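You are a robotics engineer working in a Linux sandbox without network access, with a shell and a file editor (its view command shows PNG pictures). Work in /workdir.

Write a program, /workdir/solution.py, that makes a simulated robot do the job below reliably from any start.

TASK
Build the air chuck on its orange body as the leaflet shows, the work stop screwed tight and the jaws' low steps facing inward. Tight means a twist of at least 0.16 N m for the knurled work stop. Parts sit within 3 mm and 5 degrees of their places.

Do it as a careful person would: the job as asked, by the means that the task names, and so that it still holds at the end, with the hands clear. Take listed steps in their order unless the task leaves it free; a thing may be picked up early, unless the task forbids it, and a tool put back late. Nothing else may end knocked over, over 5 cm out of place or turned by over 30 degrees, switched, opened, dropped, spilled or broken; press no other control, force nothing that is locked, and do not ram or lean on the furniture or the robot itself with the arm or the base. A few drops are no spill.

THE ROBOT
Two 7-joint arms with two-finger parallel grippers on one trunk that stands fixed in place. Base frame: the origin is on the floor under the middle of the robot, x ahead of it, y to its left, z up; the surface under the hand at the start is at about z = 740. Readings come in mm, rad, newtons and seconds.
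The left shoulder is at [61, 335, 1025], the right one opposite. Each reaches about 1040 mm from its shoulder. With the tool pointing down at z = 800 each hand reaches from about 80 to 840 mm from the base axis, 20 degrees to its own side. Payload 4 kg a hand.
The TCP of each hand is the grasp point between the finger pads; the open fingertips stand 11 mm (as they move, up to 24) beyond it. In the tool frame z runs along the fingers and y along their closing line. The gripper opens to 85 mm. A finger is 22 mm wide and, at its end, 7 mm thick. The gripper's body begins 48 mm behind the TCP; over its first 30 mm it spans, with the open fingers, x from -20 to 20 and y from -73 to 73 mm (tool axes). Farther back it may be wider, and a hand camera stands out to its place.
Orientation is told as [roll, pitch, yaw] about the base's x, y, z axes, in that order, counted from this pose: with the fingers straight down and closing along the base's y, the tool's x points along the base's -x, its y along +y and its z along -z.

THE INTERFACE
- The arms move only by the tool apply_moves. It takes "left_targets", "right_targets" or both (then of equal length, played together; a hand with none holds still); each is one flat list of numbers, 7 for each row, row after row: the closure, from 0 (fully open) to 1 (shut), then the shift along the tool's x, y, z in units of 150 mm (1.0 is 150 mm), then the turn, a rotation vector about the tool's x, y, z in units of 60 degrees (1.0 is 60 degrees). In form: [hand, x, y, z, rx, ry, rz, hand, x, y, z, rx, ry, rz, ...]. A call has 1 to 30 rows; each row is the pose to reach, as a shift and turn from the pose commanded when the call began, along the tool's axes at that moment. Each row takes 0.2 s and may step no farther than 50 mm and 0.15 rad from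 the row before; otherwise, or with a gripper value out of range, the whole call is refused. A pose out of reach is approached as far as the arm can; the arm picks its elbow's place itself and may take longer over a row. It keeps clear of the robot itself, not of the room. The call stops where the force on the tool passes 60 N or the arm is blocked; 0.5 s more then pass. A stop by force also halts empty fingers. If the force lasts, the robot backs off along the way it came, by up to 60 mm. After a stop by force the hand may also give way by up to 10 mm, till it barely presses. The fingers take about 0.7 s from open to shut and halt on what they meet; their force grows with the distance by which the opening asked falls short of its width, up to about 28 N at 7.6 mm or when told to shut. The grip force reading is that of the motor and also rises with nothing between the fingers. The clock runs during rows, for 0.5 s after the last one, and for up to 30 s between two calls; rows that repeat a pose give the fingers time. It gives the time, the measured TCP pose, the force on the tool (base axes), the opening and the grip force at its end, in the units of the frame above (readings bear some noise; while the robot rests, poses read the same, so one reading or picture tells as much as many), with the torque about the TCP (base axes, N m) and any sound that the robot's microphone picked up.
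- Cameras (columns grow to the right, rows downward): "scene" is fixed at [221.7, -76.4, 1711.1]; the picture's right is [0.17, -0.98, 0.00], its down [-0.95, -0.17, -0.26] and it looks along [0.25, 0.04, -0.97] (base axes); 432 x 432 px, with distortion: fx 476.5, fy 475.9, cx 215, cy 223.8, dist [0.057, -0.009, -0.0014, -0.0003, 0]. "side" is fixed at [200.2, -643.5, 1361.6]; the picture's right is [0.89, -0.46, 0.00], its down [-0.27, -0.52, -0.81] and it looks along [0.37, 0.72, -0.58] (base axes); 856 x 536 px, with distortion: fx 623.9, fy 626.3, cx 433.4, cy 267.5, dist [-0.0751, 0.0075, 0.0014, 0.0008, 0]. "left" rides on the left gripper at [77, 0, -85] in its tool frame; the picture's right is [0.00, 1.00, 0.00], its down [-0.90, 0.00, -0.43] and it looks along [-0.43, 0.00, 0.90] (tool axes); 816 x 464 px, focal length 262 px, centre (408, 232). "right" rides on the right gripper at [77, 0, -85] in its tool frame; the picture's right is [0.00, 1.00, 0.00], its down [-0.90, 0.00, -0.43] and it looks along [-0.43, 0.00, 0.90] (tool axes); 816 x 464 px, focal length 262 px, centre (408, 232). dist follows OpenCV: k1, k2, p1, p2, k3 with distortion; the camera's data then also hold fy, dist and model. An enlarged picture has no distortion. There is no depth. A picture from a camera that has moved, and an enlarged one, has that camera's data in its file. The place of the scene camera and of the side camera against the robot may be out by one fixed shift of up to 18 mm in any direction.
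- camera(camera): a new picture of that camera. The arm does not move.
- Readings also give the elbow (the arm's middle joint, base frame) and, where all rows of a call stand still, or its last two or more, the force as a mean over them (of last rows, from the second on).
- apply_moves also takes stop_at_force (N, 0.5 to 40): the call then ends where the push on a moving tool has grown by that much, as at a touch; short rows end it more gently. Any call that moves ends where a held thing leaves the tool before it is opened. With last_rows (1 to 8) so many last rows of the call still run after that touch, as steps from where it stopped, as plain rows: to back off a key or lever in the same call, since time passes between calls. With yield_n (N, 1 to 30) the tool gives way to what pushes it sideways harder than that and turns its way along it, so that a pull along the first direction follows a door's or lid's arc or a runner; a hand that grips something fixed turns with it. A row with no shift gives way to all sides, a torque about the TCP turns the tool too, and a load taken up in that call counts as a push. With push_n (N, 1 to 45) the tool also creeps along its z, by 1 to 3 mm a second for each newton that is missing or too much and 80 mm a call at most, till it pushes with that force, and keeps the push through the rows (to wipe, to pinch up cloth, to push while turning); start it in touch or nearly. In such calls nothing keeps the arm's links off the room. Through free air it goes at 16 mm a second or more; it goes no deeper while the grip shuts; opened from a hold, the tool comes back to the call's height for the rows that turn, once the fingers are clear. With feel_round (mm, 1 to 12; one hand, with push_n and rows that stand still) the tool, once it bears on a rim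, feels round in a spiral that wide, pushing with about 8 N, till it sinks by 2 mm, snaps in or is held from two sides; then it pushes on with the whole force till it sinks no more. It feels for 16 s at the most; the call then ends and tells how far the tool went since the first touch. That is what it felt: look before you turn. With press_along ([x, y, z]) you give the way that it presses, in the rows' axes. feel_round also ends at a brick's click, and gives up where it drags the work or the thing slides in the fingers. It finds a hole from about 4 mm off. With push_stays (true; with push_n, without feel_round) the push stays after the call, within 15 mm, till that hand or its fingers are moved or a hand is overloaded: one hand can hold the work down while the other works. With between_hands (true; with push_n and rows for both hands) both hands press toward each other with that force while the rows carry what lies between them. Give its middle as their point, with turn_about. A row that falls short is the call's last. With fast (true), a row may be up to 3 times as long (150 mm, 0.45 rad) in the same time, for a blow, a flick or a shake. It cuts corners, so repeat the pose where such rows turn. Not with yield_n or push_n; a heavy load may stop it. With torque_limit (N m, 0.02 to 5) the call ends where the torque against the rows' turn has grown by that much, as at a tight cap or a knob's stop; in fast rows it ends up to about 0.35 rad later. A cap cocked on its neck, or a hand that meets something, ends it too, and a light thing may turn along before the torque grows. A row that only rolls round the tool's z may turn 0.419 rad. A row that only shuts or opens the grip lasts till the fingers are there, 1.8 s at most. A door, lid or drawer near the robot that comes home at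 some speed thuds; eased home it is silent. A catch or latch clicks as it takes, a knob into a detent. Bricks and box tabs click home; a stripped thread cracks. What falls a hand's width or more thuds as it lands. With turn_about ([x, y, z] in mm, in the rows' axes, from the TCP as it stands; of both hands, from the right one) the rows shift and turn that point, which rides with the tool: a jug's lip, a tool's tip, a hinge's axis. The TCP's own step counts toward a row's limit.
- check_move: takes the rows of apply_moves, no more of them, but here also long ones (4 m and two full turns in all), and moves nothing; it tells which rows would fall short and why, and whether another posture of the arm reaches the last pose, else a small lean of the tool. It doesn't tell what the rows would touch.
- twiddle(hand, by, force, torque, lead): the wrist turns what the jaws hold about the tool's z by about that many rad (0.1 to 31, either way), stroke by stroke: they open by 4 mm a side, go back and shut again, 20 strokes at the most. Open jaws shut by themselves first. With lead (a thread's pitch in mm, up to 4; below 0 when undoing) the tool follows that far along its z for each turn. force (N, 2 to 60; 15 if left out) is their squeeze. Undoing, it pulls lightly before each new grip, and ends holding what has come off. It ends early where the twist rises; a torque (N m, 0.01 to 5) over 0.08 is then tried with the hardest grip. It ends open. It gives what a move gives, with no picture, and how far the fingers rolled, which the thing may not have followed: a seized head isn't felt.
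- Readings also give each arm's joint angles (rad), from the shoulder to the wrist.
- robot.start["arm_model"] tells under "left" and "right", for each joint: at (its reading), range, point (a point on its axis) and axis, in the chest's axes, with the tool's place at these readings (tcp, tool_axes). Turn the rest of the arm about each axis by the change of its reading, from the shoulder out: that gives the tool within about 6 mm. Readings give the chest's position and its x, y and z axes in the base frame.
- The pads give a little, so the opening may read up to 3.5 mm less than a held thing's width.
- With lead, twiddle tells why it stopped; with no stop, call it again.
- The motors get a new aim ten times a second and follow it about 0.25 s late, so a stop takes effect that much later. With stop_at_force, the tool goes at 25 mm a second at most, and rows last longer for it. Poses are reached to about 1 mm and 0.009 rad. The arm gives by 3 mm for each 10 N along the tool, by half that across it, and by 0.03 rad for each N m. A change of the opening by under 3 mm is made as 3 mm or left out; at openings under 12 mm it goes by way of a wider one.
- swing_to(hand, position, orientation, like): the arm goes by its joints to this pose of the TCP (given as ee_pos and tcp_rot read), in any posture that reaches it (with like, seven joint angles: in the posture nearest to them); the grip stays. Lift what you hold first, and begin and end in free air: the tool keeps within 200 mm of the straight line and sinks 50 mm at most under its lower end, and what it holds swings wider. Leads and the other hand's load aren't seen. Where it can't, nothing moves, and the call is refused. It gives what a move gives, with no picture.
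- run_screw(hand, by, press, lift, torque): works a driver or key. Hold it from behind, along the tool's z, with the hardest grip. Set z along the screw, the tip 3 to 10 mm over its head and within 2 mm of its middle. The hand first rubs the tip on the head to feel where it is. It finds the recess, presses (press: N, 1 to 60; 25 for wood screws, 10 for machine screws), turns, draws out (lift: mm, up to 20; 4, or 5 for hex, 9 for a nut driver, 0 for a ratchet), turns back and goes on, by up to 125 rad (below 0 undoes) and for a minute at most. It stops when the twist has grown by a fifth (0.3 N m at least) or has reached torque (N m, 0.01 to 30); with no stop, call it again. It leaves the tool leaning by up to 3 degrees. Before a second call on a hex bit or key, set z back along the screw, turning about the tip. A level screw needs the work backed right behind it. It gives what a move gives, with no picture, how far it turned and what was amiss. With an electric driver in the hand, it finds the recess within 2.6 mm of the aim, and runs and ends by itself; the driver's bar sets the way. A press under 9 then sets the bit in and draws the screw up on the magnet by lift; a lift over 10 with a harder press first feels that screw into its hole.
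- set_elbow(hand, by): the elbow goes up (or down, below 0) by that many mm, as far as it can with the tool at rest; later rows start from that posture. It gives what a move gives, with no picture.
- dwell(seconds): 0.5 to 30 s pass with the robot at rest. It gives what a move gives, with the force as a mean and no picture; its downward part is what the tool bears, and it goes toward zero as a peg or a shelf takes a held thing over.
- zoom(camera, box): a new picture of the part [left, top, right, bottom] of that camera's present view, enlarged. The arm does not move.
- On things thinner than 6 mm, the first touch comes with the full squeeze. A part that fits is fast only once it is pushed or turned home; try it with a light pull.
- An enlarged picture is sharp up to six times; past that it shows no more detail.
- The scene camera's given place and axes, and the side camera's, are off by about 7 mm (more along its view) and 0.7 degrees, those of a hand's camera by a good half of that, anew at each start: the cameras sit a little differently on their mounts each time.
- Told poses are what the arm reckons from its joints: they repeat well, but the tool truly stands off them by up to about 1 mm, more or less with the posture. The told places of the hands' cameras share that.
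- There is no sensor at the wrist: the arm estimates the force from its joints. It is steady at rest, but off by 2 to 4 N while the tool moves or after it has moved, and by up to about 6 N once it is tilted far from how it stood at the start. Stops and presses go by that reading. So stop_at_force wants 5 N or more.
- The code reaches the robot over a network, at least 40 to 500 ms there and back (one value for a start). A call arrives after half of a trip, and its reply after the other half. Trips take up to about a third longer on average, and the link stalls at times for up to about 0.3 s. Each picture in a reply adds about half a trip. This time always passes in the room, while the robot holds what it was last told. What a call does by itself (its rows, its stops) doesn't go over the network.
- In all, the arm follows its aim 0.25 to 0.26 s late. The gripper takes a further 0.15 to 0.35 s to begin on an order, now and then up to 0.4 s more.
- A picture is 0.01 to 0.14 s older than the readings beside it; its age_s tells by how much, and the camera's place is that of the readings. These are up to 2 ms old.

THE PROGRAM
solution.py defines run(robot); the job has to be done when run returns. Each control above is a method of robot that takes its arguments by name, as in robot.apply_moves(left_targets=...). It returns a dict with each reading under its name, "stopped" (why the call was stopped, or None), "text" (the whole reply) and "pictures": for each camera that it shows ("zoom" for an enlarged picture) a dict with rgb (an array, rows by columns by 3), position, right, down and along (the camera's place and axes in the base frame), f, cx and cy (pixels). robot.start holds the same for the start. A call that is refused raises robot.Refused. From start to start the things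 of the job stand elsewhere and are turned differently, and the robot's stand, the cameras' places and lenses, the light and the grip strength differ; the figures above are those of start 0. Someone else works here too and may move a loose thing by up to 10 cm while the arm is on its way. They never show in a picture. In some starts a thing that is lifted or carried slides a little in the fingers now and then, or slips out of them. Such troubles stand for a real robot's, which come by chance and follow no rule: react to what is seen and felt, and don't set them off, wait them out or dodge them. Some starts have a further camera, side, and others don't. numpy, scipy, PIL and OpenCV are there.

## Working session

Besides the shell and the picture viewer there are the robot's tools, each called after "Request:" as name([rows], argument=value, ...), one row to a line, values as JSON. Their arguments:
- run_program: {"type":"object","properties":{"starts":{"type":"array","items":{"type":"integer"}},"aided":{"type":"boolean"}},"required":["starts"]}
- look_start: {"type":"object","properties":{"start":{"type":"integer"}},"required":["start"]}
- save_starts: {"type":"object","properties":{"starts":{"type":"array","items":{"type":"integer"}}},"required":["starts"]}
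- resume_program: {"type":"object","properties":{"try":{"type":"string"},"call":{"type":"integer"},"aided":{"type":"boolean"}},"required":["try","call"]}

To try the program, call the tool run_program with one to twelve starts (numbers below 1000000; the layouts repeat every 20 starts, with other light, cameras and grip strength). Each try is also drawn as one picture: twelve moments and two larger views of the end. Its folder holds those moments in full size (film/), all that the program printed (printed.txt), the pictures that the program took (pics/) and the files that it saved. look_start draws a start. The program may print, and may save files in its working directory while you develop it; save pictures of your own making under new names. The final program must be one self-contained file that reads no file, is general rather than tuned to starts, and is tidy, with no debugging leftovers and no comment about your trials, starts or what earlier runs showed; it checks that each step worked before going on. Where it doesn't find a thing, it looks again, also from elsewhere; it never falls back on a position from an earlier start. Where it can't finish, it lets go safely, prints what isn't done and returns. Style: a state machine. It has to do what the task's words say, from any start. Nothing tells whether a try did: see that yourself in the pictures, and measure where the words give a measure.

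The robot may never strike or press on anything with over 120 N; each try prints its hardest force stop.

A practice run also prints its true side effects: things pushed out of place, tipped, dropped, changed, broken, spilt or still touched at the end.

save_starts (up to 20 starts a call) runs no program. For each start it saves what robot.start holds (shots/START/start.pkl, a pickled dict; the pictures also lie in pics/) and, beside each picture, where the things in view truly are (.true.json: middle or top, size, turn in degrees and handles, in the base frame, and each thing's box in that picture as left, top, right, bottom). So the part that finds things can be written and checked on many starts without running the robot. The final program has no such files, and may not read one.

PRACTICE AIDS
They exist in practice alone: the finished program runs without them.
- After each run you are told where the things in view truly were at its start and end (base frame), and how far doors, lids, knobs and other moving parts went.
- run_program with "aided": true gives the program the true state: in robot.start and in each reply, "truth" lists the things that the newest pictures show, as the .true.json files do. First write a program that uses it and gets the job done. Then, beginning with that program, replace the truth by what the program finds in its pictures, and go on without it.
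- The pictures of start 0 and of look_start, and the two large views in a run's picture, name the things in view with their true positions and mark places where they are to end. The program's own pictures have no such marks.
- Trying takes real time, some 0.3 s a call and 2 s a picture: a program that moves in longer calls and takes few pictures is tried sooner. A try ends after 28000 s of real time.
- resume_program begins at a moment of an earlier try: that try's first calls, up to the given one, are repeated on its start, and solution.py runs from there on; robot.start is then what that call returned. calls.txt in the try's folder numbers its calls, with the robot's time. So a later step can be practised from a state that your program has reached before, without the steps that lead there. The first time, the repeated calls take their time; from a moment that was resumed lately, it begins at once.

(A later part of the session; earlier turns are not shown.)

Request:
run_program(starts=[212,130,131,132,133,134,135,136,137,138,140,141])

```text
start 212: the program ran to its end; ended at 522 s after 224 calls; force stops 0; side effects: none; picture: runs/035_start212/film.png
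truly, at the start (base frame, mm): chuck piston middle [657.0, -134.0, 759.0], turned 133.0 degrees; chuck cover middle [452.0, 157.0, 752.0], turned -118.0 degrees; master jaw middle [418.0, -68.0, 759.0], turned 96.0 degrees; stepped top jaw middle [605.0, -152.0, 760.0], turned 74.0 degrees; master jaw middle [664.0, -333.0, 759.0], turned 52.0 degrees; stepped top jaw middle [369.0, -203.0, 760.0], turned 96.0 degrees; master jaw middle [360.0, -93.0, 759.0], turned 111.0 degrees; stepped top jaw middle [442.0, -221.0, 760.0], turned -36.0 degrees; knurled work stop middle [610.0, 166.0, 747.0], turned 12.0 degrees; soft jaw pack middle [415.0, 422.0, 750.0], turned -4.0 degrees; green plug middle [443.0, -557.0, 748.0], turned 0.0 degrees; orange plug middle [395.0, -557.0, 748.0], turned 0.0 degrees; blue plug middle [491.0, -557.0, 748.0], turned 0.0 degrees
truly, at the end (base frame, mm): chuck piston middle [535.0, -20.0, 788.0], turned 133.0 degrees; chuck cover middle [535.0, -20.0, 798.0], turned -90.0 degrees; master jaw middle [516.0, -53.0, 789.0], turned 60.0 degrees; stepped top jaw middle [515.0, 16.0, 820.0], turned 120.0 degrees; master jaw middle [573.0, -20.0, 789.0], turned 0.0 degrees; stepped top jaw middle [514.0, -56.0, 820.0], turned -120.0 degrees; master jaw middle [516.0, 13.0, 789.0], turned 120.0 degrees; stepped top jaw middle [576.0, -20.0, 820.0], turned 0.0 degrees; knurled work stop middle [535.0, -20.0, 817.0], turned -149.0 degrees; soft jaw pack middle [415.0, 422.0, 750.0], turned -4.0 degrees; brown sample mailer right inner wall middle [400.0, 521.0, 741.0], turned to 0.0 degrees (shut 90.0, open 0.0); orange plug middle [395.0, -557.0, 748.0], turned 0.0 degrees; green plug middle [443.0, -557.0, 748.0], turned 0.0 degrees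; brown sample mailer right wall top middle [400.0, 554.0, 741.0], turned to 0.0 degrees (shut 90.0, open 0.0); blue plug middle [491.0, -557.0, 748.0], turned 0.0 degrees; brown sample mailer right outer wall middle [400.0, 588.0, 741.0], turned to -0.0 degrees (shut 90.0, open 0.0)
truly, parts that move: brown sample mailer right inner wall turns from 90 (shut) to 0 (open) degrees: 0 at the start, 0 to 0 on the way, 0 at the end; brown sample mailer right wall top turns from 90 (shut) to 0 (open) degrees: 0 at the start, 0 to 0 on the way, 0 at the end; brown sample mailer right outer wall turns from 90 (shut) to 0 (open) degrees: -0 at the start, -0 to -0 on the way, -0 at the end; brown sample mailer right back ear turns from 90 (shut) to 0 (open) degrees: 0 at the start, 0 to 0 on the way, 0 at the end; brown sample mailer right front ear turns from 90 (shut) to 0 (open) degrees: -0 at the start, -0 to -0 on the way, -0 at the end; brown sample mailer right lid wing turns from 90 (shut) to 0 (open) degrees: 0 at the start, 0 to 0 on the way, 0 at the end
The chuck is built: all parts are in their places and the work stop is tight.

start 130: the program ran to its end; ended at 631 s after 259 calls; force stops 0; side effects: none; picture: runs/035_start130/film.png
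truly, at the start (base frame, mm): chuck piston middle [425.0, 141.0, 759.0], turned -162.0 degrees; chuck cover middle [629.0, 199.0, 752.0], turned 98.0 degrees; master jaw middle [456.0, -129.0, 759.0], turned -15.0 degrees; stepped top jaw middle [396.0, 25.0, 760.0], turned -60.0 degrees; master jaw middle [475.0, -62.0, 759.0], turned -63.0 degrees; stepped top jaw middle [583.0, -51.0, 760.0], turned 50.0 degrees; master jaw middle [635.0, -149.0, 759.0], turned 19.0 degrees; stepped top jaw middle [353.0, -64.0, 760.0], turned -37.0 degrees; knurled work stop middle [349.0, 126.0, 747.0], turned -36.0 degrees; blue plug middle [491.0, -458.0, 748.0], turned 0.0 degrees; green plug middle [443.0, -458.0, 748.0], turned 0.0 degrees; orange plug middle [395.0, -458.0, 748.0], turned 0.0 degrees; air chuck leaflet middle [816.0, 90.0, 873.0], turned -91.0 degrees
truly, at the end (base frame, mm): chuck piston middle [535.0, 80.0, 788.0], turned -162.0 degrees; chuck cover middle [535.0, 80.0, 798.0], turned 30.0 degrees; master jaw middle [573.0, 80.0, 789.0], turned 0.0 degrees; stepped top jaw middle [515.0, 45.0, 820.0], turned -120.0 degrees; master jaw middle [516.0, 113.0, 789.0], turned 120.0 degrees; stepped top jaw middle [577.0, 80.0, 820.0], turned 0.0 degrees; master jaw middle [516.0, 47.0, 789.0], turned 60.0 degrees; stepped top jaw middle [514.0, 116.0, 820.0], turned 120.0 degrees; knurled work stop middle [535.0, 80.0, 817.0], turned -162.0 degrees; orange plug middle [395.0, -458.0, 748.0], turned 0.0 degrees; green plug middle [443.0, -458.0, 748.0], turned 0.0 degrees; blue plug middle [491.0, -458.0, 748.0], turned 0.0 degrees; soft jaw pack middle [415.0, 522.0, 750.0], turned -4.0 degrees; brown sample mailer right inner wall middle [400.0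, 621.0, 741.0], turned to 0.0 degrees (shut 90.0, open 0.0); brown sample mailer right wall top middle [400.0, 654.0, 741.0], turned to 0.0 degrees (shut 90.0, open 0.0); brown sample mailer right outer wall middle [400.0, 688.0, 741.0], turned to -0.0 degrees (shut 90.0, open 0.0)
truly, parts that move: brown sample mailer right inner wall turns from 90 (shut) to 0 (open) degrees: 0 at the start, 0 to 0 on the way, 0 at the end; brown sample mailer right wall top turns from 90 (shut) to 0 (open) degrees: 0 at the start, 0 to 0 on the way, 0 at the end; brown sample mailer right outer wall turns from 90 (shut) to 0 (open) degrees: -0 at the start, -0 to -0 on the way, -0 at the end; brown sample mailer right front ear turns from 90 (shut) to 0 (open) degrees: -0 at the start, -0 to -0 on the way, -0 at the end; brown sample mailer right back ear turns from 90 (shut) to 0 (open) degrees: 0 at the start, 0 to 0 on the way, 0 at the end
Setback in carry: the right arm stopped short: stopped in row 4 (right hand): the held thing left the tool; the commanded pose is now the measured one
The chuck is built: all parts are in their places and the work stop is tight.

start 131: the program ran to its end; ended at 653 s after 231 calls; force stops 0; side effects: none; picture: runs/035_start131/film.png
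truly, at the start (base frame, mm): chuck piston middle [638.0, -84.0, 759.0], turned 38.0 degrees; chuck cover middle [442.0, 142.0, 752.0], turned -159.0 degrees; master jaw middle [491.0, -85.0, 759.0], turned 34.0 degrees; stepped top jaw middle [555.0, -230.0, 760.0], turned -164.0 degrees; master jaw middle [554.0, 165.0, 759.0], turned 171.0 degrees; stepped top jaw middle [707.0, 173.0, 760.0], turned -93.0 degrees; master jaw middle [674.0, -318.0, 759.0], turned 178.0 degrees; stepped top jaw middle [412.0, -128.0, 760.0], turned 146.0 degrees; knurled work stop middle [452.0, -24.0, 747.0], turned -178.0 degrees; green plug middle [493.0, -507.0, 748.0], turned 0.0 degrees; orange plug middle [445.0, -507.0, 748.0], turned 0.0 degrees; blue plug middle [541.0, -507.0, 748.0], turned 0.0 degrees; soft jaw pack middle [465.0, 472.0, 750.0], turned -4.0 degrees; air chuck leaflet middle [863.0, 34.0, 873.0], turned -91.0 degrees
truly, at the end (base frame, mm): chuck piston middle [585.0, 30.0, 788.0], turned 37.0 degrees; chuck cover middle [585.0, 31.0, 798.0], turned 150.0 degrees; master jaw middle [566.0, -3.0, 789.0], turned 60.0 degrees; stepped top jaw middle [564.0, -5.0, 820.0], turned -120.0 degrees; master jaw middle [566.0, 64.0, 789.0], turned 120.0 degrees; stepped top jaw middle [627.0, 30.0, 820.0], turned 0.0 degrees; master jaw middle [623.0, 30.0, 789.0], turned -180.0 degrees; stepped top jaw middle [565.0, 66.0, 820.0], turned 120.0 degrees; knurled work stop middle [585.0, 30.0, 817.0], turned 52.0 degrees; soft jaw pack middle [465.0, 472.0, 750.0], turned -4.0 degrees; orange plug middle [445.0, -507.0, 748.0], turned 0.0 degrees; green plug middle [493.0, -507.0, 748.0], turned 0.0 degrees; blue plug middle [541.0, -507.0, 748.0], turned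 0.0 degrees; brown sample mailer right inner wall middle [450.0, 571.0, 741.0], turned to 0.0 degrees (shut 90.0, open 0.0); brown sample mailer right wall top middle [450.0, 604.0, 741.0], turned to 0.0 degrees (shut 90.0, open 0.0); brown sample mailer right outer wall middle [450.0, 638.0, 741.0], turned to -0.0 degrees (shut 90.0, open 0.0)
truly, parts that move: brown sample mailer right inner wall turns from 90 (shut) to 0 (open) degrees: 0 at the start, 0 to 0 on the way, 0 at the end; brown sample mailer right wall top turns from 90 (shut) to 0 (open) degrees: 0 at the start, 0 to 0 on the way, 0 at the end; brown sample mailer right outer wall turns from 90 (shut) to 0 (open) degrees: -0 at the start, -0 to -0 on the way, -0 at the end; brown sample mailer right front ear turns from 90 (shut) to 0 (open) degrees: -0 at the start, -0 to -0 on the way, -0 at the end; brown sample mailer right back ear turns from 90 (shut) to 0 (open) degrees: 0 at the start, 0 to 0 on the way, 0 at the end
Setback in carry: the right arm stopped short: stopped in row 7 (right hand): the held thing left the tool; the commanded pose is now the measured one
The chuck is built: all parts are in their places and the work stop is tight.

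start 132: the program ran to its end; ended at 638 s after 256 calls; force stops 0; side effects: none; picture: runs/035_start132/film.png
truly, at the start (base frame, mm): chuck piston middle [657.0, -134.0, 759.0], turned 133.0 degrees; chuck cover middle [452.0, 157.0, 752.0], turned -118.0 degrees; master jaw middle [418.0, -68.0, 759.0], turned 96.0 degrees; stepped top jaw middle [605.0, -152.0, 760.0], turned 74.0 degrees; master jaw middle [664.0, -333.0, 759.0], turned 52.0 degrees; stepped top jaw middle [369.0, -203.0, 760.0], turned 96.0 degrees; master jaw middle [360.0, -93.0, 759.0], turned 111.0 degrees; stepped top jaw middle [442.0, -221.0, 760.0], turned -36.0 degrees; knurled work stop middle [610.0, 166.0, 747.0], turned 12.0 degrees; green plug middle [443.0, -557.0, 748.0], turned 0.0 degrees; blue plug middle [491.0, -557.0, 748.0], turned 0.0 degrees; orange plug middle [395.0, -557.0, 748.0], turned 0.0 degrees; soft jaw pack middle [415.0, 422.0, 750.0], turned -4.0 degrees
truly, at the end (base frame, mm): chuck piston middle [535.0, -20.0, 788.0], turned 133.0 degrees; chuck cover middle [535.0, -20.0, 798.0], turned -90.0 degrees; master jaw middle [516.0, -53.0, 789.0], turned 60.0 degrees; stepped top jaw middle [576.0, -20.0, 820.0], turned 0.0 degrees; master jaw middle [573.0, -20.0, 789.0], turned 0.0 degrees; stepped top jaw middle [514.0, 16.0, 820.0], turned 120.0 degrees; master jaw middle [516.0, 13.0, 789.0], turned 120.0 degrees; stepped top jaw middle [514.0, -56.0, 820.0], turned -120.0 degrees; knurled work stop middle [535.0, -20.0, 817.0], turned -148.0 degrees; soft jaw pack middle [415.0, 422.0, 750.0], turned -4.0 degrees; brown sample mailer right inner wall middle [400.0, 521.0, 741.0], turned to 0.0 degrees (shut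 90.0, open 0.0); orange plug middle [395.0, -557.0, 748.0], turned 0.0 degrees; green plug middle [443.0, -557.0, 748.0], turned 0.0 degrees; brown sample mailer right wall top middle [400.0, 554.0, 741.0], turned to 0.0 degrees (shut 90.0, open 0.0); blue plug middle [491.0, -557.0, 748.0], turned 0.0 degrees; brown sample mailer right outer wall middle [400.0, 588.0, 741.0], turned to -0.0 degrees (shut 90.0, open 0.0)
truly, parts that move: brown sample mailer right inner wall turns from 90 (shut) to 0 (open) degrees: 0 at the start, 0 to 0 on the way, 0 at the end; brown sample mailer right wall top turns from 90 (shut) to 0 (open) degrees: 0 at the start, 0 to 0 on the way, 0 at the end; brown sample mailer right outer wall turns from 90 (shut) to 0 (open) degrees: -0 at the start, -0 to -0 on the way, -0 at the end; brown sample mailer right front ear turns from 90 (shut) to 0 (open) degrees: -0 at the start, -0 to -0 on the way, -0 at the end; brown sample mailer right back ear turns from 90 (shut) to 0 (open) degrees: 0 at the start, 0 to 0 on the way, 0 at the end; brown sample mailer right lid wing turns from 90 (shut) to 0 (open) degrees: 0 at the start, 0 to 0 on the way, 0 at the end
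Setback in carry: the left arm stopped short: stopped in row 5 (left hand): the held thing left the tool; the commanded pose is now the measured one
The chuck is built: all parts are in their places and the work stop is tight.

start 133: the program ran to its end; ended at 627 s after 264 calls; force stops 0; side effects: none; picture: runs/035_start133/film.png
truly, at the start (base frame, mm): chuck piston middle [414.0, 139.0, 759.0], turned -10.0 degrees; chuck cover middle [448.0, -4.0, 752.0], turned -76.0 degrees; master jaw middle [666.0, -125.0, 759.0], turned -52.0 degrees; stepped top jaw middle [588.0, -158.0, 760.0], turned -59.0 degrees; master jaw middle [725.0, -306.0, 759.0], turned -138.0 degrees; stepped top jaw middle [592.0, -235.0, 760.0], turned 7.0 degrees; master jaw middle [632.0, 118.0, 759.0], turned 81.0 degrees; stepped top jaw middle [705.0, -222.0, 760.0], turned 115.0 degrees; knurled work stop middle [590.0, 229.0, 747.0], turned 125.0 degrees; soft jaw pack middle [465.0, 422.0, 750.0], turned -4.0 degrees; air chuck leaflet middle [836.0, -23.0, 873.0], turned -90.0 degrees; brown sample mailer right inner wall middle [450.0, 521.0, 741.0], turned to 0.0 degrees (shut 90.0, open 0.0)
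truly, at the end (base frame, mm): chuck piston middle [585.0, -20.0, 788.0], turned -7.0 degrees; chuck cover middle [586.0, -20.0, 798.0], turned -90.0 degrees; master jaw middle [566.0, 13.0, 789.0], turned 120.0 degrees; stepped top jaw middle [565.0, -56.0, 820.0], turned -120.0 degrees; master jaw middle [623.0, -20.0, 789.0], turned 180.0 degrees; stepped top jaw middle [626.0, -20.0, 820.0], turned 0.0 degrees; master jaw middle [566.0, -53.0, 789.0], turned 60.0 degrees; stepped top jaw middle [565.0, 16.0, 820.0], turned 120.0 degrees; knurled work stop middle [585.0, -20.0, 817.0], turned -39.0 degrees; soft jaw pack middle [465.0, 422.0, 750.0], turned -4.0 degrees; brown sample mailer right inner wall middle [450.0, 521.0, 741.0], turned to 0.0 degrees (shut 90.0, open 0.0); orange plug middle [445.0, -558.0, 748.0], turned 0.0 degrees; brown sample mailer right wall top middle [450.0, 554.0, 741.0], turned to 0.0 degrees (shut 90.0, open 0.0); green plug middle [493.0, -558.0, 748.0], turned 0.0 degrees; brown sample mailer right outer wall middle [450.0, 588.0, 741.0], turned to -0.0 degrees (shut 90.0, open 0.0); brown sample mailer right front ear middle [364.0, 597.0, 741.0], turned to -0.0 degrees (shut 90.0, open 0.0)
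truly, parts that move: brown sample mailer right inner wall turns from 90 (shut) to 0 (open) degrees: 0 at the start, 0 to 0 on the way, 0 at the end; brown sample mailer right wall top turns from 90 (shut) to 0 (open) degrees: 0 at the start, 0 to 0 on the way, 0 at the end; brown sample mailer right outer wall turns from 90 (shut) to 0 (open) degrees: -0 at the start, -0 to -0 on the way, -0 at the end; brown sample mailer right front ear turns from 90 (shut) to 0 (open) degrees: -0 at the start, -0 to -0 on the way, -0 at the end; brown sample mailer right back ear turns from 90 (shut) to 0 (open) degrees: 0 at the start, 0 to 0 on the way, 0 at the end
Setback in carry: the right arm stopped short: stopped in row 7 (right hand): the held thing left the tool; the commanded pose is now the measured one
The chuck is built: all parts are in their places and the work stop is tight.

start 134: the program ran to its end; ended at 616 s after 230 calls; force stops 0; side effects: none; picture: runs/035_start134/film.png
truly, at the start (base frame, mm): chuck piston middle [429.0, 238.0, 759.0], turned 167.0 degrees; chuck cover middle [530.0, 314.0, 752.0], turned 171.0 degrees; master jaw middle [461.0, -158.0, 759.0], turned -74.0 degrees; stepped top jaw middle [473.0, 167.0, 760.0], turned 82.0 degrees; master jaw middle [614.0, -109.0, 759.0], turned -49.0 degrees; stepped top jaw middle [397.0, -35.0, 760.0], turned -114.0 degrees; master jaw middle [543.0, -109.0, 759.0], turned 94.0 degrees; stepped top jaw middle [634.0, -35.0, 760.0], turned -103.0 degrees; knurled work stop middle [667.0, 31.0, 747.0], turned 3.0 degrees
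truly, at the end (base frame, mm): chuck piston middle [535.0, 80.0, 788.0], turned 166.0 degrees; chuck cover middle [535.0, 80.0, 798.0], turned 150.0 degrees; master jaw middle [516.0, 113.0, 789.0], turned -60.0 degrees; stepped top jaw middle [514.0, 115.0, 820.0], turned 120.0 degrees; master jaw middle [573.0, 80.0, 789.0], turned 0.0 degrees; stepped top jaw middle [514.0, 45.0, 820.0], turned -120.0 degrees; master jaw middle [516.0, 47.0, 789.0], turned 60.0 degrees; stepped top jaw middle [577.0, 80.0, 820.0], turned 0.0 degrees; knurled work stop middle [535.0, 80.0, 817.0], turned -128.0 degrees; orange plug middle [395.0, -457.0, 748.0], turned 0.0 degrees; green plug middle [443.0, -457.0, 748.0], turned 0.0 degrees; blue plug middle [491.0, -457.0, 748.0], turned 0.0 degrees; soft jaw pack middle [415.0, 522.0, 750.0], turned -4.0 degrees; brown sample mailer right inner wall middle [400.0, 621.0, 741.0], turned to 0.0 degrees (shut 90.0, open 0.0); brown sample mailer right wall top middle [400.0, 654.0, 741.0], turned to 0.0 degrees (shut 90.0, open 0.0); brown sample mailer right outer wall middle [400.0, 688.0, 741.0], turned to -0.0 degrees (shut 90.0, open 0.0)
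truly, parts that move: brown sample mailer right inner wall turns from 90 (shut) to 0 (open) degrees: 0 at the start, 0 to 0 on the way, 0 at the end; brown sample mailer right wall top turns from 90 (shut) to 0 (open) degrees: 0 at the start, 0 to 0 on the way, 0 at the end; brown sample mailer right outer wall turns from 90 (shut) to 0 (open) degrees: -0 at the start, -0 to -0 on the way, -0 at the end; brown sample mailer right front ear turns from 90 (shut) to 0 (open) degrees: -0 at the start, -0 to -0 on the way, -0 at the end; brown sample mailer right back ear turns from 90 (shut) to 0 (open) degrees: 0 at the start, 0 to 0 on the way, 0 at the end
Setback in carry: the right arm stopped short: stopped in row 5 (right hand): the held thing left the tool; the commanded pose is now the measured one
The chuck is built: all parts are in their places and the work stop is tight.

start 135: the program ran to its end; ended at 554 s after 234 calls; force stops 0; side effects: none; picture: runs/035_start135/film.png
truly, at the start (base frame, mm): chuck piston middle [410.0, 45.0, 759.0], turned -78.0 degrees; chuck cover middle [598.0, 98.0, 752.0], turned -142.0 degrees; master jaw middle [477.0, 88.0, 759.0], turned 116.0 degrees; stepped top jaw middle [455.0, -129.0, 760.0], turned -31.0 degrees; master jaw middle [602.0, -140.0, 759.0], turned 94.0 degrees; stepped top jaw middle [643.0, -191.0, 760.0], turned 1.0 degrees; master jaw middle [517.0, -104.0, 759.0], turned -174.0 degrees; stepped top jaw middle [620.0, -315.0, 760.0], turned 35.0 degrees; knurled work stop middle [473.0, -222.0, 747.0], turned 19.0 degrees; soft jaw pack middle [415.0, 422.0, 750.0], turned -4.0 degrees
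truly, at the end (base frame, mm): chuck piston middle [535.0, -20.0, 788.0], turned -78.0 degrees; chuck cover middle [535.0, -20.0, 798.0], turned 150.0 degrees; master jaw middle [516.0, 13.0, 789.0], turned 120.0 degrees; stepped top jaw middle [576.0, -20.0, 820.0], turned 0.0 degrees; master jaw middle [516.0, -53.0, 789.0], turned 60.0 degrees; stepped top jaw middle [515.0, -55.0, 820.0], turned -120.0 degrees; master jaw middle [573.0, -20.0, 789.0], turned 180.0 degrees; stepped top jaw middle [515.0, 16.0, 820.0], turned 120.0 degrees; knurled work stop middle [535.0, -20.0, 817.0], turned -82.0 degrees; soft jaw pack middle [415.0, 422.0, 750.0], turned -4.0 degrees; brown sample mailer right inner wall middle [400.0, 521.0, 741.0], turned to 0.0 degrees (shut 90.0, open 0.0); orange plug middle [395.0, -557.0, 748.0], turned 0.0 degrees; green plug middle [443.0, -557.0, 748.0], turned 0.0 degrees; brown sample mailer right wall top middle [400.0, 554.0, 741.0], turned to 0.0 degrees (shut 90.0, open 0.0); blue plug middle [491.0, -557.0, 748.0], turned 0.0 degrees; brown sample mailer right outer wall middle [400.0, 588.0, 741.0], turned to -0.0 degrees (shut 90.0, open 0.0)
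truly, parts that move: brown sample mailer right inner wall turns from 90 (shut) to 0 (open) degrees: 0 at the start, 0 to 0 on the way, 0 at the end; brown sample mailer right wall top turns from 90 (shut) to 0 (open) degrees: 0 at the start, 0 to 0 on the way, 0 at the end; brown sample mailer right outer wall turns from 90 (shut) to 0 (open) degrees: -0 at the start, -0 to -0 on the way, -0 at the end; brown sample mailer right front ear turns from 90 (shut) to 0 (open) degrees: -0 at the start, -0 to -0 on the way, -0 at the end; brown sample mailer right back ear turns from 90 (shut) to 0 (open) degrees: 0 at the start, 0 to 0 on the way, 0 at the end
The chuck is built: all parts are in their places and the work stop is tight.

start 136: the program ran to its end; ended at 1145 s after 531 calls; force stops 0; side effects: none; picture: runs/035_start136/film.png
truly, at the start (base frame, mm): chuck piston middle [416.0, 70.0, 759.0], turned -74.0 degrees; chuck cover middle [623.0, 293.0, 752.0], turned -2.0 degrees; master jaw middle [446.0, -99.0, 759.0], turned 93.0 degrees; stepped top jaw middle [684.0, -212.0, 760.0], turned 64.0 degrees; master jaw middle [650.0, -48.0, 759.0], turned 167.0 degrees; stepped top jaw middle [586.0, -203.0, 760.0], turned 179.0 degrees; master jaw middle [670.0, 33.0, 759.0], turned 91.0 degrees; stepped top jaw middle [573.0, -51.0, 760.0], turned 21.0 degrees; knurled work stop middle [419.0, 305.0, 747.0], turned 176.0 degrees; soft jaw pack middle [415.0, 522.0, 750.0], turned -4.0 degrees; air chuck leaflet middle [810.0, 39.0, 873.0], turned -92.0 degrees
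truly, at the end (base frame, mm): chuck piston middle [535.0, 80.0, 788.0], turned -74.0 degrees; chuck cover middle [535.0, 80.0, 798.0], turned 30.0 degrees; master jaw middle [516.0, 47.0, 789.0], turned 60.0 degrees; stepped top jaw middle [684.0, -212.0, 760.0], turned 64.0 degrees; master jaw middle [573.0, 80.0, 789.0], turned -180.0 degrees; stepped top jaw middle [586.0, -203.0, 760.0], turned 179.0 degrees; master jaw middle [516.0, 113.0, 789.0], turned 120.0 degrees; stepped top jaw middle [573.0, -51.0, 760.0], turned 21.0 degrees; knurled work stop middle [413.0, 387.0, 747.0], turned -171.0 degrees; soft jaw pack middle [415.0, 522.0, 750.0], turned -4.0 degrees; brown sample mailer right inner wall middle [400.0, 621.0, 741.0], turned to 0.0 degrees (shut 90.0, open 0.0); brown sample mailer right wall top middle [400.0, 654.0, 741.0], turned to 0.0 degrees (shut 90.0, open 0.0); brown sample mailer right outer wall middle [400.0, 688.0, 741.0], turned to -0.0 degrees (shut 90.0, open 0.0); brown sample mailer right back ear middle [486.0, 697.0, 741.0], turned to 0.0 degrees (shut 90.0, open 0.0); brown sample mailer right front ear middle [314.0, 697.0, 741.0], turned to -0.0 degrees (shut 90.0, open 0.0); brown sample mailer right lid wing middle [573.0, 708.0, 741.0], turned to 0.0 degrees (shut 90.0, open 0.0)
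truly, parts that move: brown sample mailer right inner wall turns from 90 (shut) to 0 (open) degrees: 0 at the start, 0 to 0 on the way, 0 at the end; brown sample mailer right wall top turns from 90 (shut) to 0 (open) degrees: 0 at the start, 0 to 0 on the way, 0 at the end; brown sample mailer right outer wall turns from 90 (shut) to 0 (open) degrees: -0 at the start, -0 to -0 on the way, -0 at the end; brown sample mailer right front ear turns from 90 (shut) to 0 (open) degrees: -0 at the start, -0 to -0 on the way, -0 at the end; brown sample mailer right back ear turns from 90 (shut) to 0 (open) degrees: 0 at the start, 0 to 0 on the way, 0 at the end; brown sample mailer right lid wing turns from 90 (shut) to 0 (open) degrees: 0 at the start, 0 to 0 on the way, 0 at the end
Setback in pick: the master jaw is no longer where it was
Setback in carry: the left arm stopped short: stopped in row 5 (left hand): the held thing left the tool; the commanded pose is now the measured one
Setback in carry: the left arm stopped short: stopped in row 5 (left hand): the held thing left the tool; the commanded pose is now the measured one
Setback in pick: the right arm stopped short: out of reach
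Setback in recover: the right arm stopped short: out of reach
Setback in survey: the right arm stopped short: out of reach
Setback in survey: the right arm stopped short: out of reach
Setback in survey: the right arm stopped short: out of reach
Setback in survey: the right arm stopped short: out of reach
Setback in survey: the right arm stopped short: out of reach
Setback in survey: the right arm stopped short: out of reach
Setback in survey: the right arm stopped short: out of reach
Setback in survey: the right arm stopped short: out of reach
Setback in survey: the right arm stopped short: out of reach
Setback in survey: the right arm stopped short: out of reach
Setback in survey: the right arm stopped short: out of reach
Setback in survey: the right arm stopped short: out of reach
Setback in survey: the right arm stopped short: out of reach
Setback in survey: the right arm stopped short: out of reach
Setback in survey: the right arm stopped short: out of reach
Setback in survey: the right arm stopped short: out of reach
Setback in survey: the right arm stopped short: out of reach
Setback in survey: the right arm stopped short: out of reach
Setback in survey: the right arm stopped short: out of reach
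Setback in survey: the right arm stopped short: out of reach
Setback in survey: the right arm stopped short: out of reach
Setback in survey: the right arm stopped short: out of reach
Setback in survey: the right arm stopped short: out of reach
Setback in survey: the right arm stopped short: out of reach
Setback in survey: the right arm stopped short: out of reach
The right hand could not be taken away: the right arm stopped short: out of reach
Not done. Still to be put in or made fast: 1 x work stop, 3 x top jaw

start 137: the program ran to its end; ended at 536 s after 227 calls; force stops 0; side effects: none; picture: runs/035_start137/film.png
truly, at the start (base frame, mm): chuck piston middle [413.0, 262.0, 759.0], turned -48.0 degrees; chuck cover middle [565.0, 196.0, 752.0], turned -7.0 degrees; master jaw middle [443.0, -83.0, 759.0], turned 28.0 degrees; stepped top jaw middle [554.0, -109.0, 760.0], turned 0.0 degrees; master jaw middle [503.0, -217.0, 759.0], turned -139.0 degrees; stepped top jaw middle [432.0, -190.0, 760.0], turned 170.0 degrees; master jaw middle [650.0, -118.0, 759.0], turned -153.0 degrees; stepped top jaw middle [387.0, 5.0, 760.0], turned 170.0 degrees; knurled work stop middle [398.0, 115.0, 747.0], turned -119.0 degrees; soft jaw pack middle [415.0, 472.0, 750.0], turned -4.0 degrees; air chuck leaflet middle [787.0, 110.0, 873.0], turned -89.0 degrees
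truly, at the end (base frame, mm): chuck piston middle [535.0, 30.0, 788.0], turned -78.0 degrees; chuck cover middle [535.0, 30.0, 798.0], turned 30.0 degrees; master jaw middle [516.0, -3.0, 789.0], turned 60.0 degrees; stepped top jaw middle [576.0, 30.0, 820.0], turned 0.0 degrees; master jaw middle [573.0, 30.0, 789.0], turned -180.0 degrees; stepped top jaw middle [515.0, 66.0, 820.0], turned 120.0 degrees; master jaw middle [516.0, 63.0, 789.0], turned -60.0 degrees; stepped top jaw middle [515.0, -5.0, 820.0], turned -120.0 degrees; knurled work stop middle [535.0, 30.0, 817.0], turned 111.0 degrees; soft jaw pack middle [415.0, 472.0, 750.0], turned -4.0 degrees; orange plug middle [395.0, -507.0, 748.0], turned 0.0 degrees; green plug middle [443.0, -507.0, 748.0], turned 0.0 degrees; blue plug middle [491.0, -507.0, 748.0], turned 0.0 degrees; brown sample mailer right inner wall middle [400.0, 571.0, 741.0], turned to 0.0 degrees (shut 90.0, open 0.0); brown sample mailer right wall top middle [400.0, 604.0, 741.0], turned to 0.0 degrees (shut 90.0, open 0.0); brown sample mailer right outer wall middle [400.0, 638.0, 741.0], turned to -0.0 degrees (shut 90.0, open 0.0)
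truly, parts that move: brown sample mailer right inner wall turns from 90 (shut) to 0 (open) degrees: 0 at the start, 0 to 0 on the way, 0 at the end; brown sample mailer right wall top turns from 90 (shut) to 0 (open) degrees: 0 at the start, 0 to 0 on the way, 0 at the end; brown sample mailer right outer wall turns from 90 (shut) to 0 (open) degrees: -0 at the start, -0 to -0 on the way, -0 at the end; brown sample mailer right front ear turns from 90 (shut) to 0 (open) degrees: -0 at the start, -0 to -0 on the way, -0 at the end; brown sample mailer right back ear turns from 90 (shut) to 0 (open) degrees: 0 at the start, 0 to 0 on the way, 0 at the end
The chuck is built: all parts are in their places and the work stop is tight.

start 138: the program ran to its end; ended at 518 s after 221 calls; force stops 0; side effects: none; picture: runs/035_start138/film.png
truly, at the start (base frame, mm): chuck piston middle [329.0, 30.0, 759.0], turned -105.0 degrees; chuck cover middle [581.0, 115.0, 752.0], turned 114.0 degrees; master jaw middle [657.0, -146.0, 759.0], turned 166.0 degrees; stepped top jaw middle [435.0, -182.0, 760.0], turned 174.0 degrees; master jaw middle [359.0, -33.0, 759.0], turned 164.0 degrees; stepped top jaw middle [491.0, -337.0, 760.0], turned -115.0 degrees; master jaw middle [516.0, -235.0, 759.0], turned 116.0 degrees; stepped top jaw middle [581.0, -354.0, 760.0], turned -103.0 degrees; knurled work stop middle [365.0, 170.0, 747.0], turned -27.0 degrees; soft jaw pack middle [415.0, 372.0, 750.0], turned -4.0 degrees; brown sample mailer right inner wall middle [400.0, 471.0, 741.0], turned to 0.0 degrees (shut 90.0, open 0.0); air chuck leaflet middle [817.0, -69.0, 873.0], turned -88.0 degrees; brown sample mailer right wall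 top middle [400.0, 504.0, 741.0], turned to 0.0 degrees (shut 90.0, open 0.0)
truly, at the end (base frame, mm): chuck piston middle [535.0, -70.0, 788.0], turned -135.0 degrees; chuck cover middle [535.0, -69.0, 798.0], turned 150.0 degrees; master jaw middle [573.0, -69.0, 789.0], turned -180.0 degrees; stepped top jaw middle [515.0, -105.0, 820.0], turned -120.0 degrees; master jaw middle [516.0, -37.0, 789.0], turned 120.0 degrees; stepped top jaw middle [515.0, -34.0, 820.0], turned 120.0 degrees; master jaw middle [516.0, -103.0, 789.0], turned 60.0 degrees; stepped top jaw middle [576.0, -69.0, 820.0], turned 0.0 degrees; knurled work stop middle [535.0, -70.0, 817.0], turned 173.0 degrees; soft jaw pack middle [415.0, 372.0, 750.0], turned -4.0 degrees; brown sample mailer right inner wall middle [400.0, 471.0, 741.0], turned to 0.0 degrees (shut 90.0, open 0.0); brown sample mailer right wall top middle [400.0, 504.0, 741.0], turned to 0.0 degrees (shut 90.0, open 0.0); brown sample mailer right outer wall middle [400.0, 538.0, 741.0], turned to -0.0 degrees (shut 90.0, open 0.0); brown sample mailer right back ear middle [485.0, 547.0, 741.0], turned to 0.0 degrees (shut 90.0, open 0.0); brown sample mailer right front ear middle [314.0, 547.0, 741.0], turned to -0.0 degrees (shut 90.0, open 0.0); orange plug middle [395.0, -607.0, 748.0], turned 0.0 degrees
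truly, parts that move: brown sample mailer right inner wall turns from 90 (shut) to 0 (open) degrees: 0 at the start, 0 to 0 on the way, 0 at the end; brown sample mailer right wall top turns from 90 (shut) to 0 (open) degrees: 0 at the start, 0 to 0 on the way, 0 at the end; brown sample mailer right outer wall turns from 90 (shut) to 0 (open) degrees: -0 at the start, -0 to -0 on the way, -0 at the end; brown sample mailer right front ear turns from 90 (shut) to 0 (open) degrees: -0 at the start, -0 to -0 on the way, -0 at the end; brown sample mailer right back ear turns from 90 (shut) to 0 (open) degrees: 0 at the start, 0 to 0 on the way, 0 at the end; brown sample mailer right lid wing turns from 90 (shut) to 0 (open) degrees: 0 at the start, 0 to 0 on the way, 0 at the end
The chuck is built: all parts are in their places and the work stop is tight.

start 140: the program ran to its end; ended at 572 s after 237 calls; force stops 0; side effects: none; picture: runs/035_start140/film.png
truly, at the start (base frame, mm): chuck piston middle [417.0, -101.0, 759.0], turned -8.0 degrees; chuck cover middle [602.0, 246.0, 752.0], turned -31.0 degrees; master jaw middle [601.0, -169.0, 759.0], turned 72.0 degrees; stepped top jaw middle [522.0, -147.0, 760.0], turned -177.0 degrees; master jaw middle [396.0, -39.0, 759.0], turned 113.0 degrees; stepped top jaw middle [477.0, -244.0, 760.0], turned -156.0 degrees; master jaw middle [622.0, -58.0, 759.0], turned -107.0 degrees; stepped top jaw middle [525.0, -301.0, 760.0], turned -57.0 degrees; knurled work stop middle [378.0, 233.0, 747.0], turned -164.0 degrees; soft jaw pack middle [415.0, 472.0, 750.0], turned -4.0 degrees
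truly, at the end (base frame, mm): chuck piston middle [535.0, 30.0, 788.0], turned -8.0 degrees; chuck cover middle [535.0, 30.0, 798.0], turned -90.0 degrees; master jaw middle [516.0, -3.0, 789.0], turned 60.0 degrees; stepped top jaw middle [515.0, -5.0, 820.0], turned -120.0 degrees; master jaw middle [516.0, 63.0, 789.0], turned 120.0 degrees; stepped top jaw middle [514.0, 66.0, 820.0], turned 120.0 degrees; master jaw middle [573.0, 30.0, 789.0], turned 180.0 degrees; stepped top jaw middle [576.0, 31.0, 820.0], turned 0.0 degrees; knurled work stop middle [535.0, 30.0, 817.0], turned 37.0 degrees; soft jaw pack middle [415.0, 472.0, 750.0], turned -4.0 degrees; orange plug middle [395.0, -507.0, 748.0], turned 0.0 degrees; green plug middle [443.0, -507.0, 748.0], turned 0.0 degrees; blue plug middle [491.0, -507.0, 748.0], turned 0.0 degrees; brown sample mailer right inner wall middle [400.0, 571.0, 741.0], turned to 0.0 degrees (shut 90.0, open 0.0); brown sample mailer right wall top middle [400.0, 604.0, 741.0], turned to 0.0 degrees (shut 90.0, open 0.0); brown sample mailer right outer wall middle [400.0, 638.0, 741.0], turned to -0.0 degrees (shut 90.0, open 0.0)
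truly, parts that move: brown sample mailer right inner wall turns from 90 (shut) to 0 (open) degrees: 0 at the start, 0 to 0 on the way, 0 at the end; brown sample mailer right wall top turns from 90 (shut) to 0 (open) degrees: 0 at the start, 0 to 0 on the way, 0 at the end; brown sample mailer right outer wall turns from 90 (shut) to 0 (open) degrees: -0 at the start, -0 to -0 on the way, -0 at the end; brown sample mailer right back ear turns from 90 (shut) to 0 (open) degrees: 0 at the start, 0 to 0 on the way, 0 at the end; brown sample mailer right front ear turns from 90 (shut) to 0 (open) degrees: -0 at the start, -0 to -0 on the way, -0 at the end; brown sample mailer right lid wing turns from 90 (shut) to 0 (open) degrees: 0 at the start, 0 to 0 on the way, 0 at the end
Setback in pick: the master jaw is no longer where it was
The chuck is built: all parts are in their places and the work stop is tight.

start 141: the program ran to its end; ended at 696 s after 245 calls; force stops 0; side effects: none; picture: runs/035_start141/film.png
truly, at the start (base frame, mm): chuck piston middle [412.0, 97.0, 759.0], turned 13.0 degrees; chuck cover middle [473.0, 228.0, 752.0], turned 17.0 degrees; master jaw middle [412.0, 11.0, 759.0], turned 65.0 degrees; stepped top jaw middle [357.0, 49.0, 760.0], turned -35.0 degrees; master jaw middle [534.0, -249.0, 759.0], turned 98.0 degrees; stepped top jaw middle [411.0, -96.0, 760.0], turned -131.0 degrees; master jaw middle [656.0, 127.0, 759.0], turned 38.0 degrees; stepped top jaw middle [487.0, -128.0, 760.0], turned 161.0 degrees; knurled work stop middle [362.0, 234.0, 747.0], turned 84.0 degrees; soft jaw pack middle [415.0, 472.0, 750.0], turned -4.0 degrees
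truly, at the end (base frame, mm): chuck piston middle [535.0, 30.0, 788.0], turned 13.0 degrees; chuck cover middle [535.0, 30.0, 798.0], turned 30.0 degrees; master jaw middle [516.0, -3.0, 789.0], turned 60.0 degrees; stepped top jaw middle [576.0, 30.0, 820.0], turned 0.0 degrees; master jaw middle [516.0, 63.0, 789.0], turned 120.0 degrees; stepped top jaw middle [515.0, -5.0, 820.0], turned -120.0 degrees; master jaw middle [573.0, 30.0, 789.0], turned 0.0 degrees; stepped top jaw middle [515.0, 66.0, 820.0], turned 120.0 degrees; knurled work stop middle [535.0, 30.0, 817.0], turned -70.0 degrees; soft jaw pack middle [415.0, 472.0, 750.0], turned -4.0 degrees; orange plug middle [395.0, -507.0, 748.0], turned 0.0 degrees; green plug middle [443.0, -507.0, 748.0], turned 0.0 degrees; blue plug middle [491.0, -507.0, 748.0], turned 0.0 degrees; brown sample mailer right inner wall middle [400.0, 571.0, 741.0], turned to 0.0 degrees (shut 90.0, open 0.0); brown sample mailer right wall top middle [400.0, 604.0, 741.0], turned to 0.0 degrees (shut 90.0, open 0.0); brown sample mailer right outer wall middle [400.0, 638.0, 741.0], turned to -0.0 degrees (shut 90.0, open 0.0)
truly, parts that move: brown sample mailer right inner wall turns from 90 (shut) to 0 (open) degrees: 0 at the start, 0 to 0 on the way, 0 at the end; brown sample mailer right wall top turns from 90 (shut) to 0 (open) degrees: 0 at the start, 0 to 0 on the way, 0 at the end; brown sample mailer right outer wall turns from 90 (shut) to 0 (open) degrees: -0 at the start, -0 to -0 on the way, -0 at the end; brown sample mailer right front ear turns from 90 (shut) to 0 (open) degrees: -0 at the start, -0 to -0 on the way, -0 at the end; brown sample mailer right back ear turns from 90 (shut) to 0 (open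) degrees: 0 at the start, 0 to 0 on the way, 0 at the end; brown sample mailer right lid wing turns from 90 (shut) to 0 (open) degrees: 0 at the start, 0 to 0 on the way, 0 at the end
Setback in pick: the fingers do not hold the work stop
The chuck is built: all parts are in their places and the work stop is tight.
```

```bash
cd /workdir; n=$(grep -n "Setback in pick: the right arm" runs/035_start136/trace.txt | head -1 | cut -d: -f1); sed -n "$((n-14)),$((n+22))p" runs/035_start136/trace.txt | cut -c1-420
```

```text
      #56 work stop 0.85 ev315 [412.25 387.88 748.07] yaw 24.2 tilt 179.7
      #56 work stop 0.83 ev300 [412.27 387.92 747.95] yaw -131.2 tilt 179.7
      #56 work stop 0.86 ev319 [412.27 387.86 748.07] yaw -54.3 tilt 179.8
      #56 work stop 0.86 ev317 [412.26 387.9  748.03] yaw 33.6 tilt 179.7
      #56 work stop 0.84 ev307 [412.34 387.9  747.85] yaw 168.6 tilt 179.5
      #56 work stop 0.85 ev315 [412.24 387.86 748.13] yaw 26.0 tilt 179.7
== choose  cpu 64
      can_pass left False slants 0.92 0.65 [561.37 280.37 767.7 ]
      can_pass left False slants 0.92 0.65 [516.37 280.37 767.7 ]
   l t347.1 [ 400.   400.4 1029.4] yaw0.689 lean [-5.  3.] w 37.8 0.0 F [0.4, -3.3, 0.7] q [-0.99  0.22 -0.94  1.76  0.18  1.25  2.46] el [ 102.  408. 1436.] 
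      can_pass right True slants 0.92 0.65 [383.63  40.37 767.71]
== pick ('right', 'work stop', None, 'cost 8.1 margin 6.0 w 32 slants 53 38') cpu 71
   r t352.5 [415.3 247.5 860.6] yaw-1.323 lean [ 215. -104.] w 44.5 0.2 F [-1.1, -0.2, -0.5] q [ 0.81  0.92 -0.43  1.13  0.4   0.93  0.57] el [ 293.  -93. 1284.] 
   r t354.2 [418.6 370.2 827.7] yaw-1.016 lean [ 258. -132.] w 44.5 0.0 F [1.0, -0.5, -0.8] q [ 0.99  1.22 -0.45  0.56  0.47  1.12  0.88] el [ 280.   -3. 1172.] ['right hand out of reach, approached as far as the arm can: row 4 (row 4: the arm would meet the other arm; short by 7.0 mm and 0.017 rad)']
!! Setback in pick: the right arm stopped short: out of reach
== recover  cpu 71
   r t355.9 [418.5 370.6 847.4] yaw-1.016 lean [ 258. -130.] w 44.5 0.0 F [0.9, 0.5, -0.2] q [ 1.    1.2  -0.45  0.53  0.46  1.17  0.89] el [ 277.   -4. 1178.] ['right hand out of reach, approached as far as the arm can: row 5 (row 5: the arm would meet the other arm; short by 5.0 mm and 0.0 rad)']
   r t357.3 [418.5 370.6 847.5] yaw-1.016 lean [ 258. -130.] w 50.3 0.0 F [0.7, 0.5, -0.4] q [ 1.    1.2  -0.45  0.53  0.46  1.17  0.89] el [ 277.   -4. 1178.] 
   r t360.4 [417.3 368.7 854.4] yaw-1.016 lean [ 258. -130.] w 50.3 0.1 F [-2.0, 1.7, -0.3] q [ 0.9   1.32 -1.17  0.53  1.18  1.32  0.74] el [ 320.  -19. 1137.] ['right hand out of reach, approached as far as the arm can: row 3 (row 3: the arm would meet the other arm; short by 4.0 mm and 0.0 rad)']
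   r t361.4 [417.2 368.7 854.1] yaw-1.016 lean [ 258. -130.] w 50.3 0.1 F [-1.9, 1.8, -0.4] q [ 0.9   1.32 -1.17  0.52  1.18  1.32  0.74] el [ 320.  -18. 1136.] ['right hand out of reach, approached as far as the arm can: row 1 (row 1: the arm would meet the other arm; short by 14.0 mm and 0.0 rad)']
!! Setback in recover: the right arm stopped short: out of reach
== recover  cpu 71
   r t362.4 [417.2 368.8 854.2] yaw-1.016 lean [ 258. -130.] w 50.3 0.1 F [-2.0, 1.8, -0.5] q [ 0.9   1.32 -1.17  0.52  1.18  1.32  0.74] el [ 320.  -18. 1137.] ['right hand out of reach, approached as far as the arm can: row 1 (row 1: the arm would meet the other arm; short by 5.0 mm and 0.0 rad)']
== choose  cpu 71
== survey  cpu 71
      #58 piston 0.31 ev-16 [384.2  333.21 758.2 ] yaw 0.0 tilt 0.0
      #58 master jaw 0.35 ev15 [390.92 333.59 758.83] yaw 88.5 tilt 0.0
      #58 work stop 0.33 ev-1 [401.78 331.34 746.75] yaw -0.0 tilt 0.0
      #58 top jaw 0.30 ev-25 [387.94 333.92 759.54] yaw -130.5 tilt 0.0
      #58 work stop 0.53 ev85 [385.44 362.87 756.71] yaw -96.0 tilt 91.0
      #59 piston 0.29 ev-28 [556.91 419.25 757.83] yaw -0.0 tilt 0.0
      #59 master jaw 0.35 ev8 [556.14 422.79 759.14] yaw 92.5 tilt 0.1
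      #59 work stop 0.38 ev21 [564.94 422.62 746.8 ] yaw -0.0 tilt 0.0
      #59 top jaw 0.41 ev47 [569.09 422.52 759.47] yaw -164.6 tilt 0.0
      #59 work stop 0.44 ev47 [562.51 418.85 752.33] yaw -82.2 tilt 89.0
      #60 piston 0.33 ev-4 [346.52 433.9  757.58] yaw -0.2 tilt 0.1
      #60 master jaw 0.34 ev5 [359.11 437.6  758.46] yaw 78.1 tilt 0.0
```

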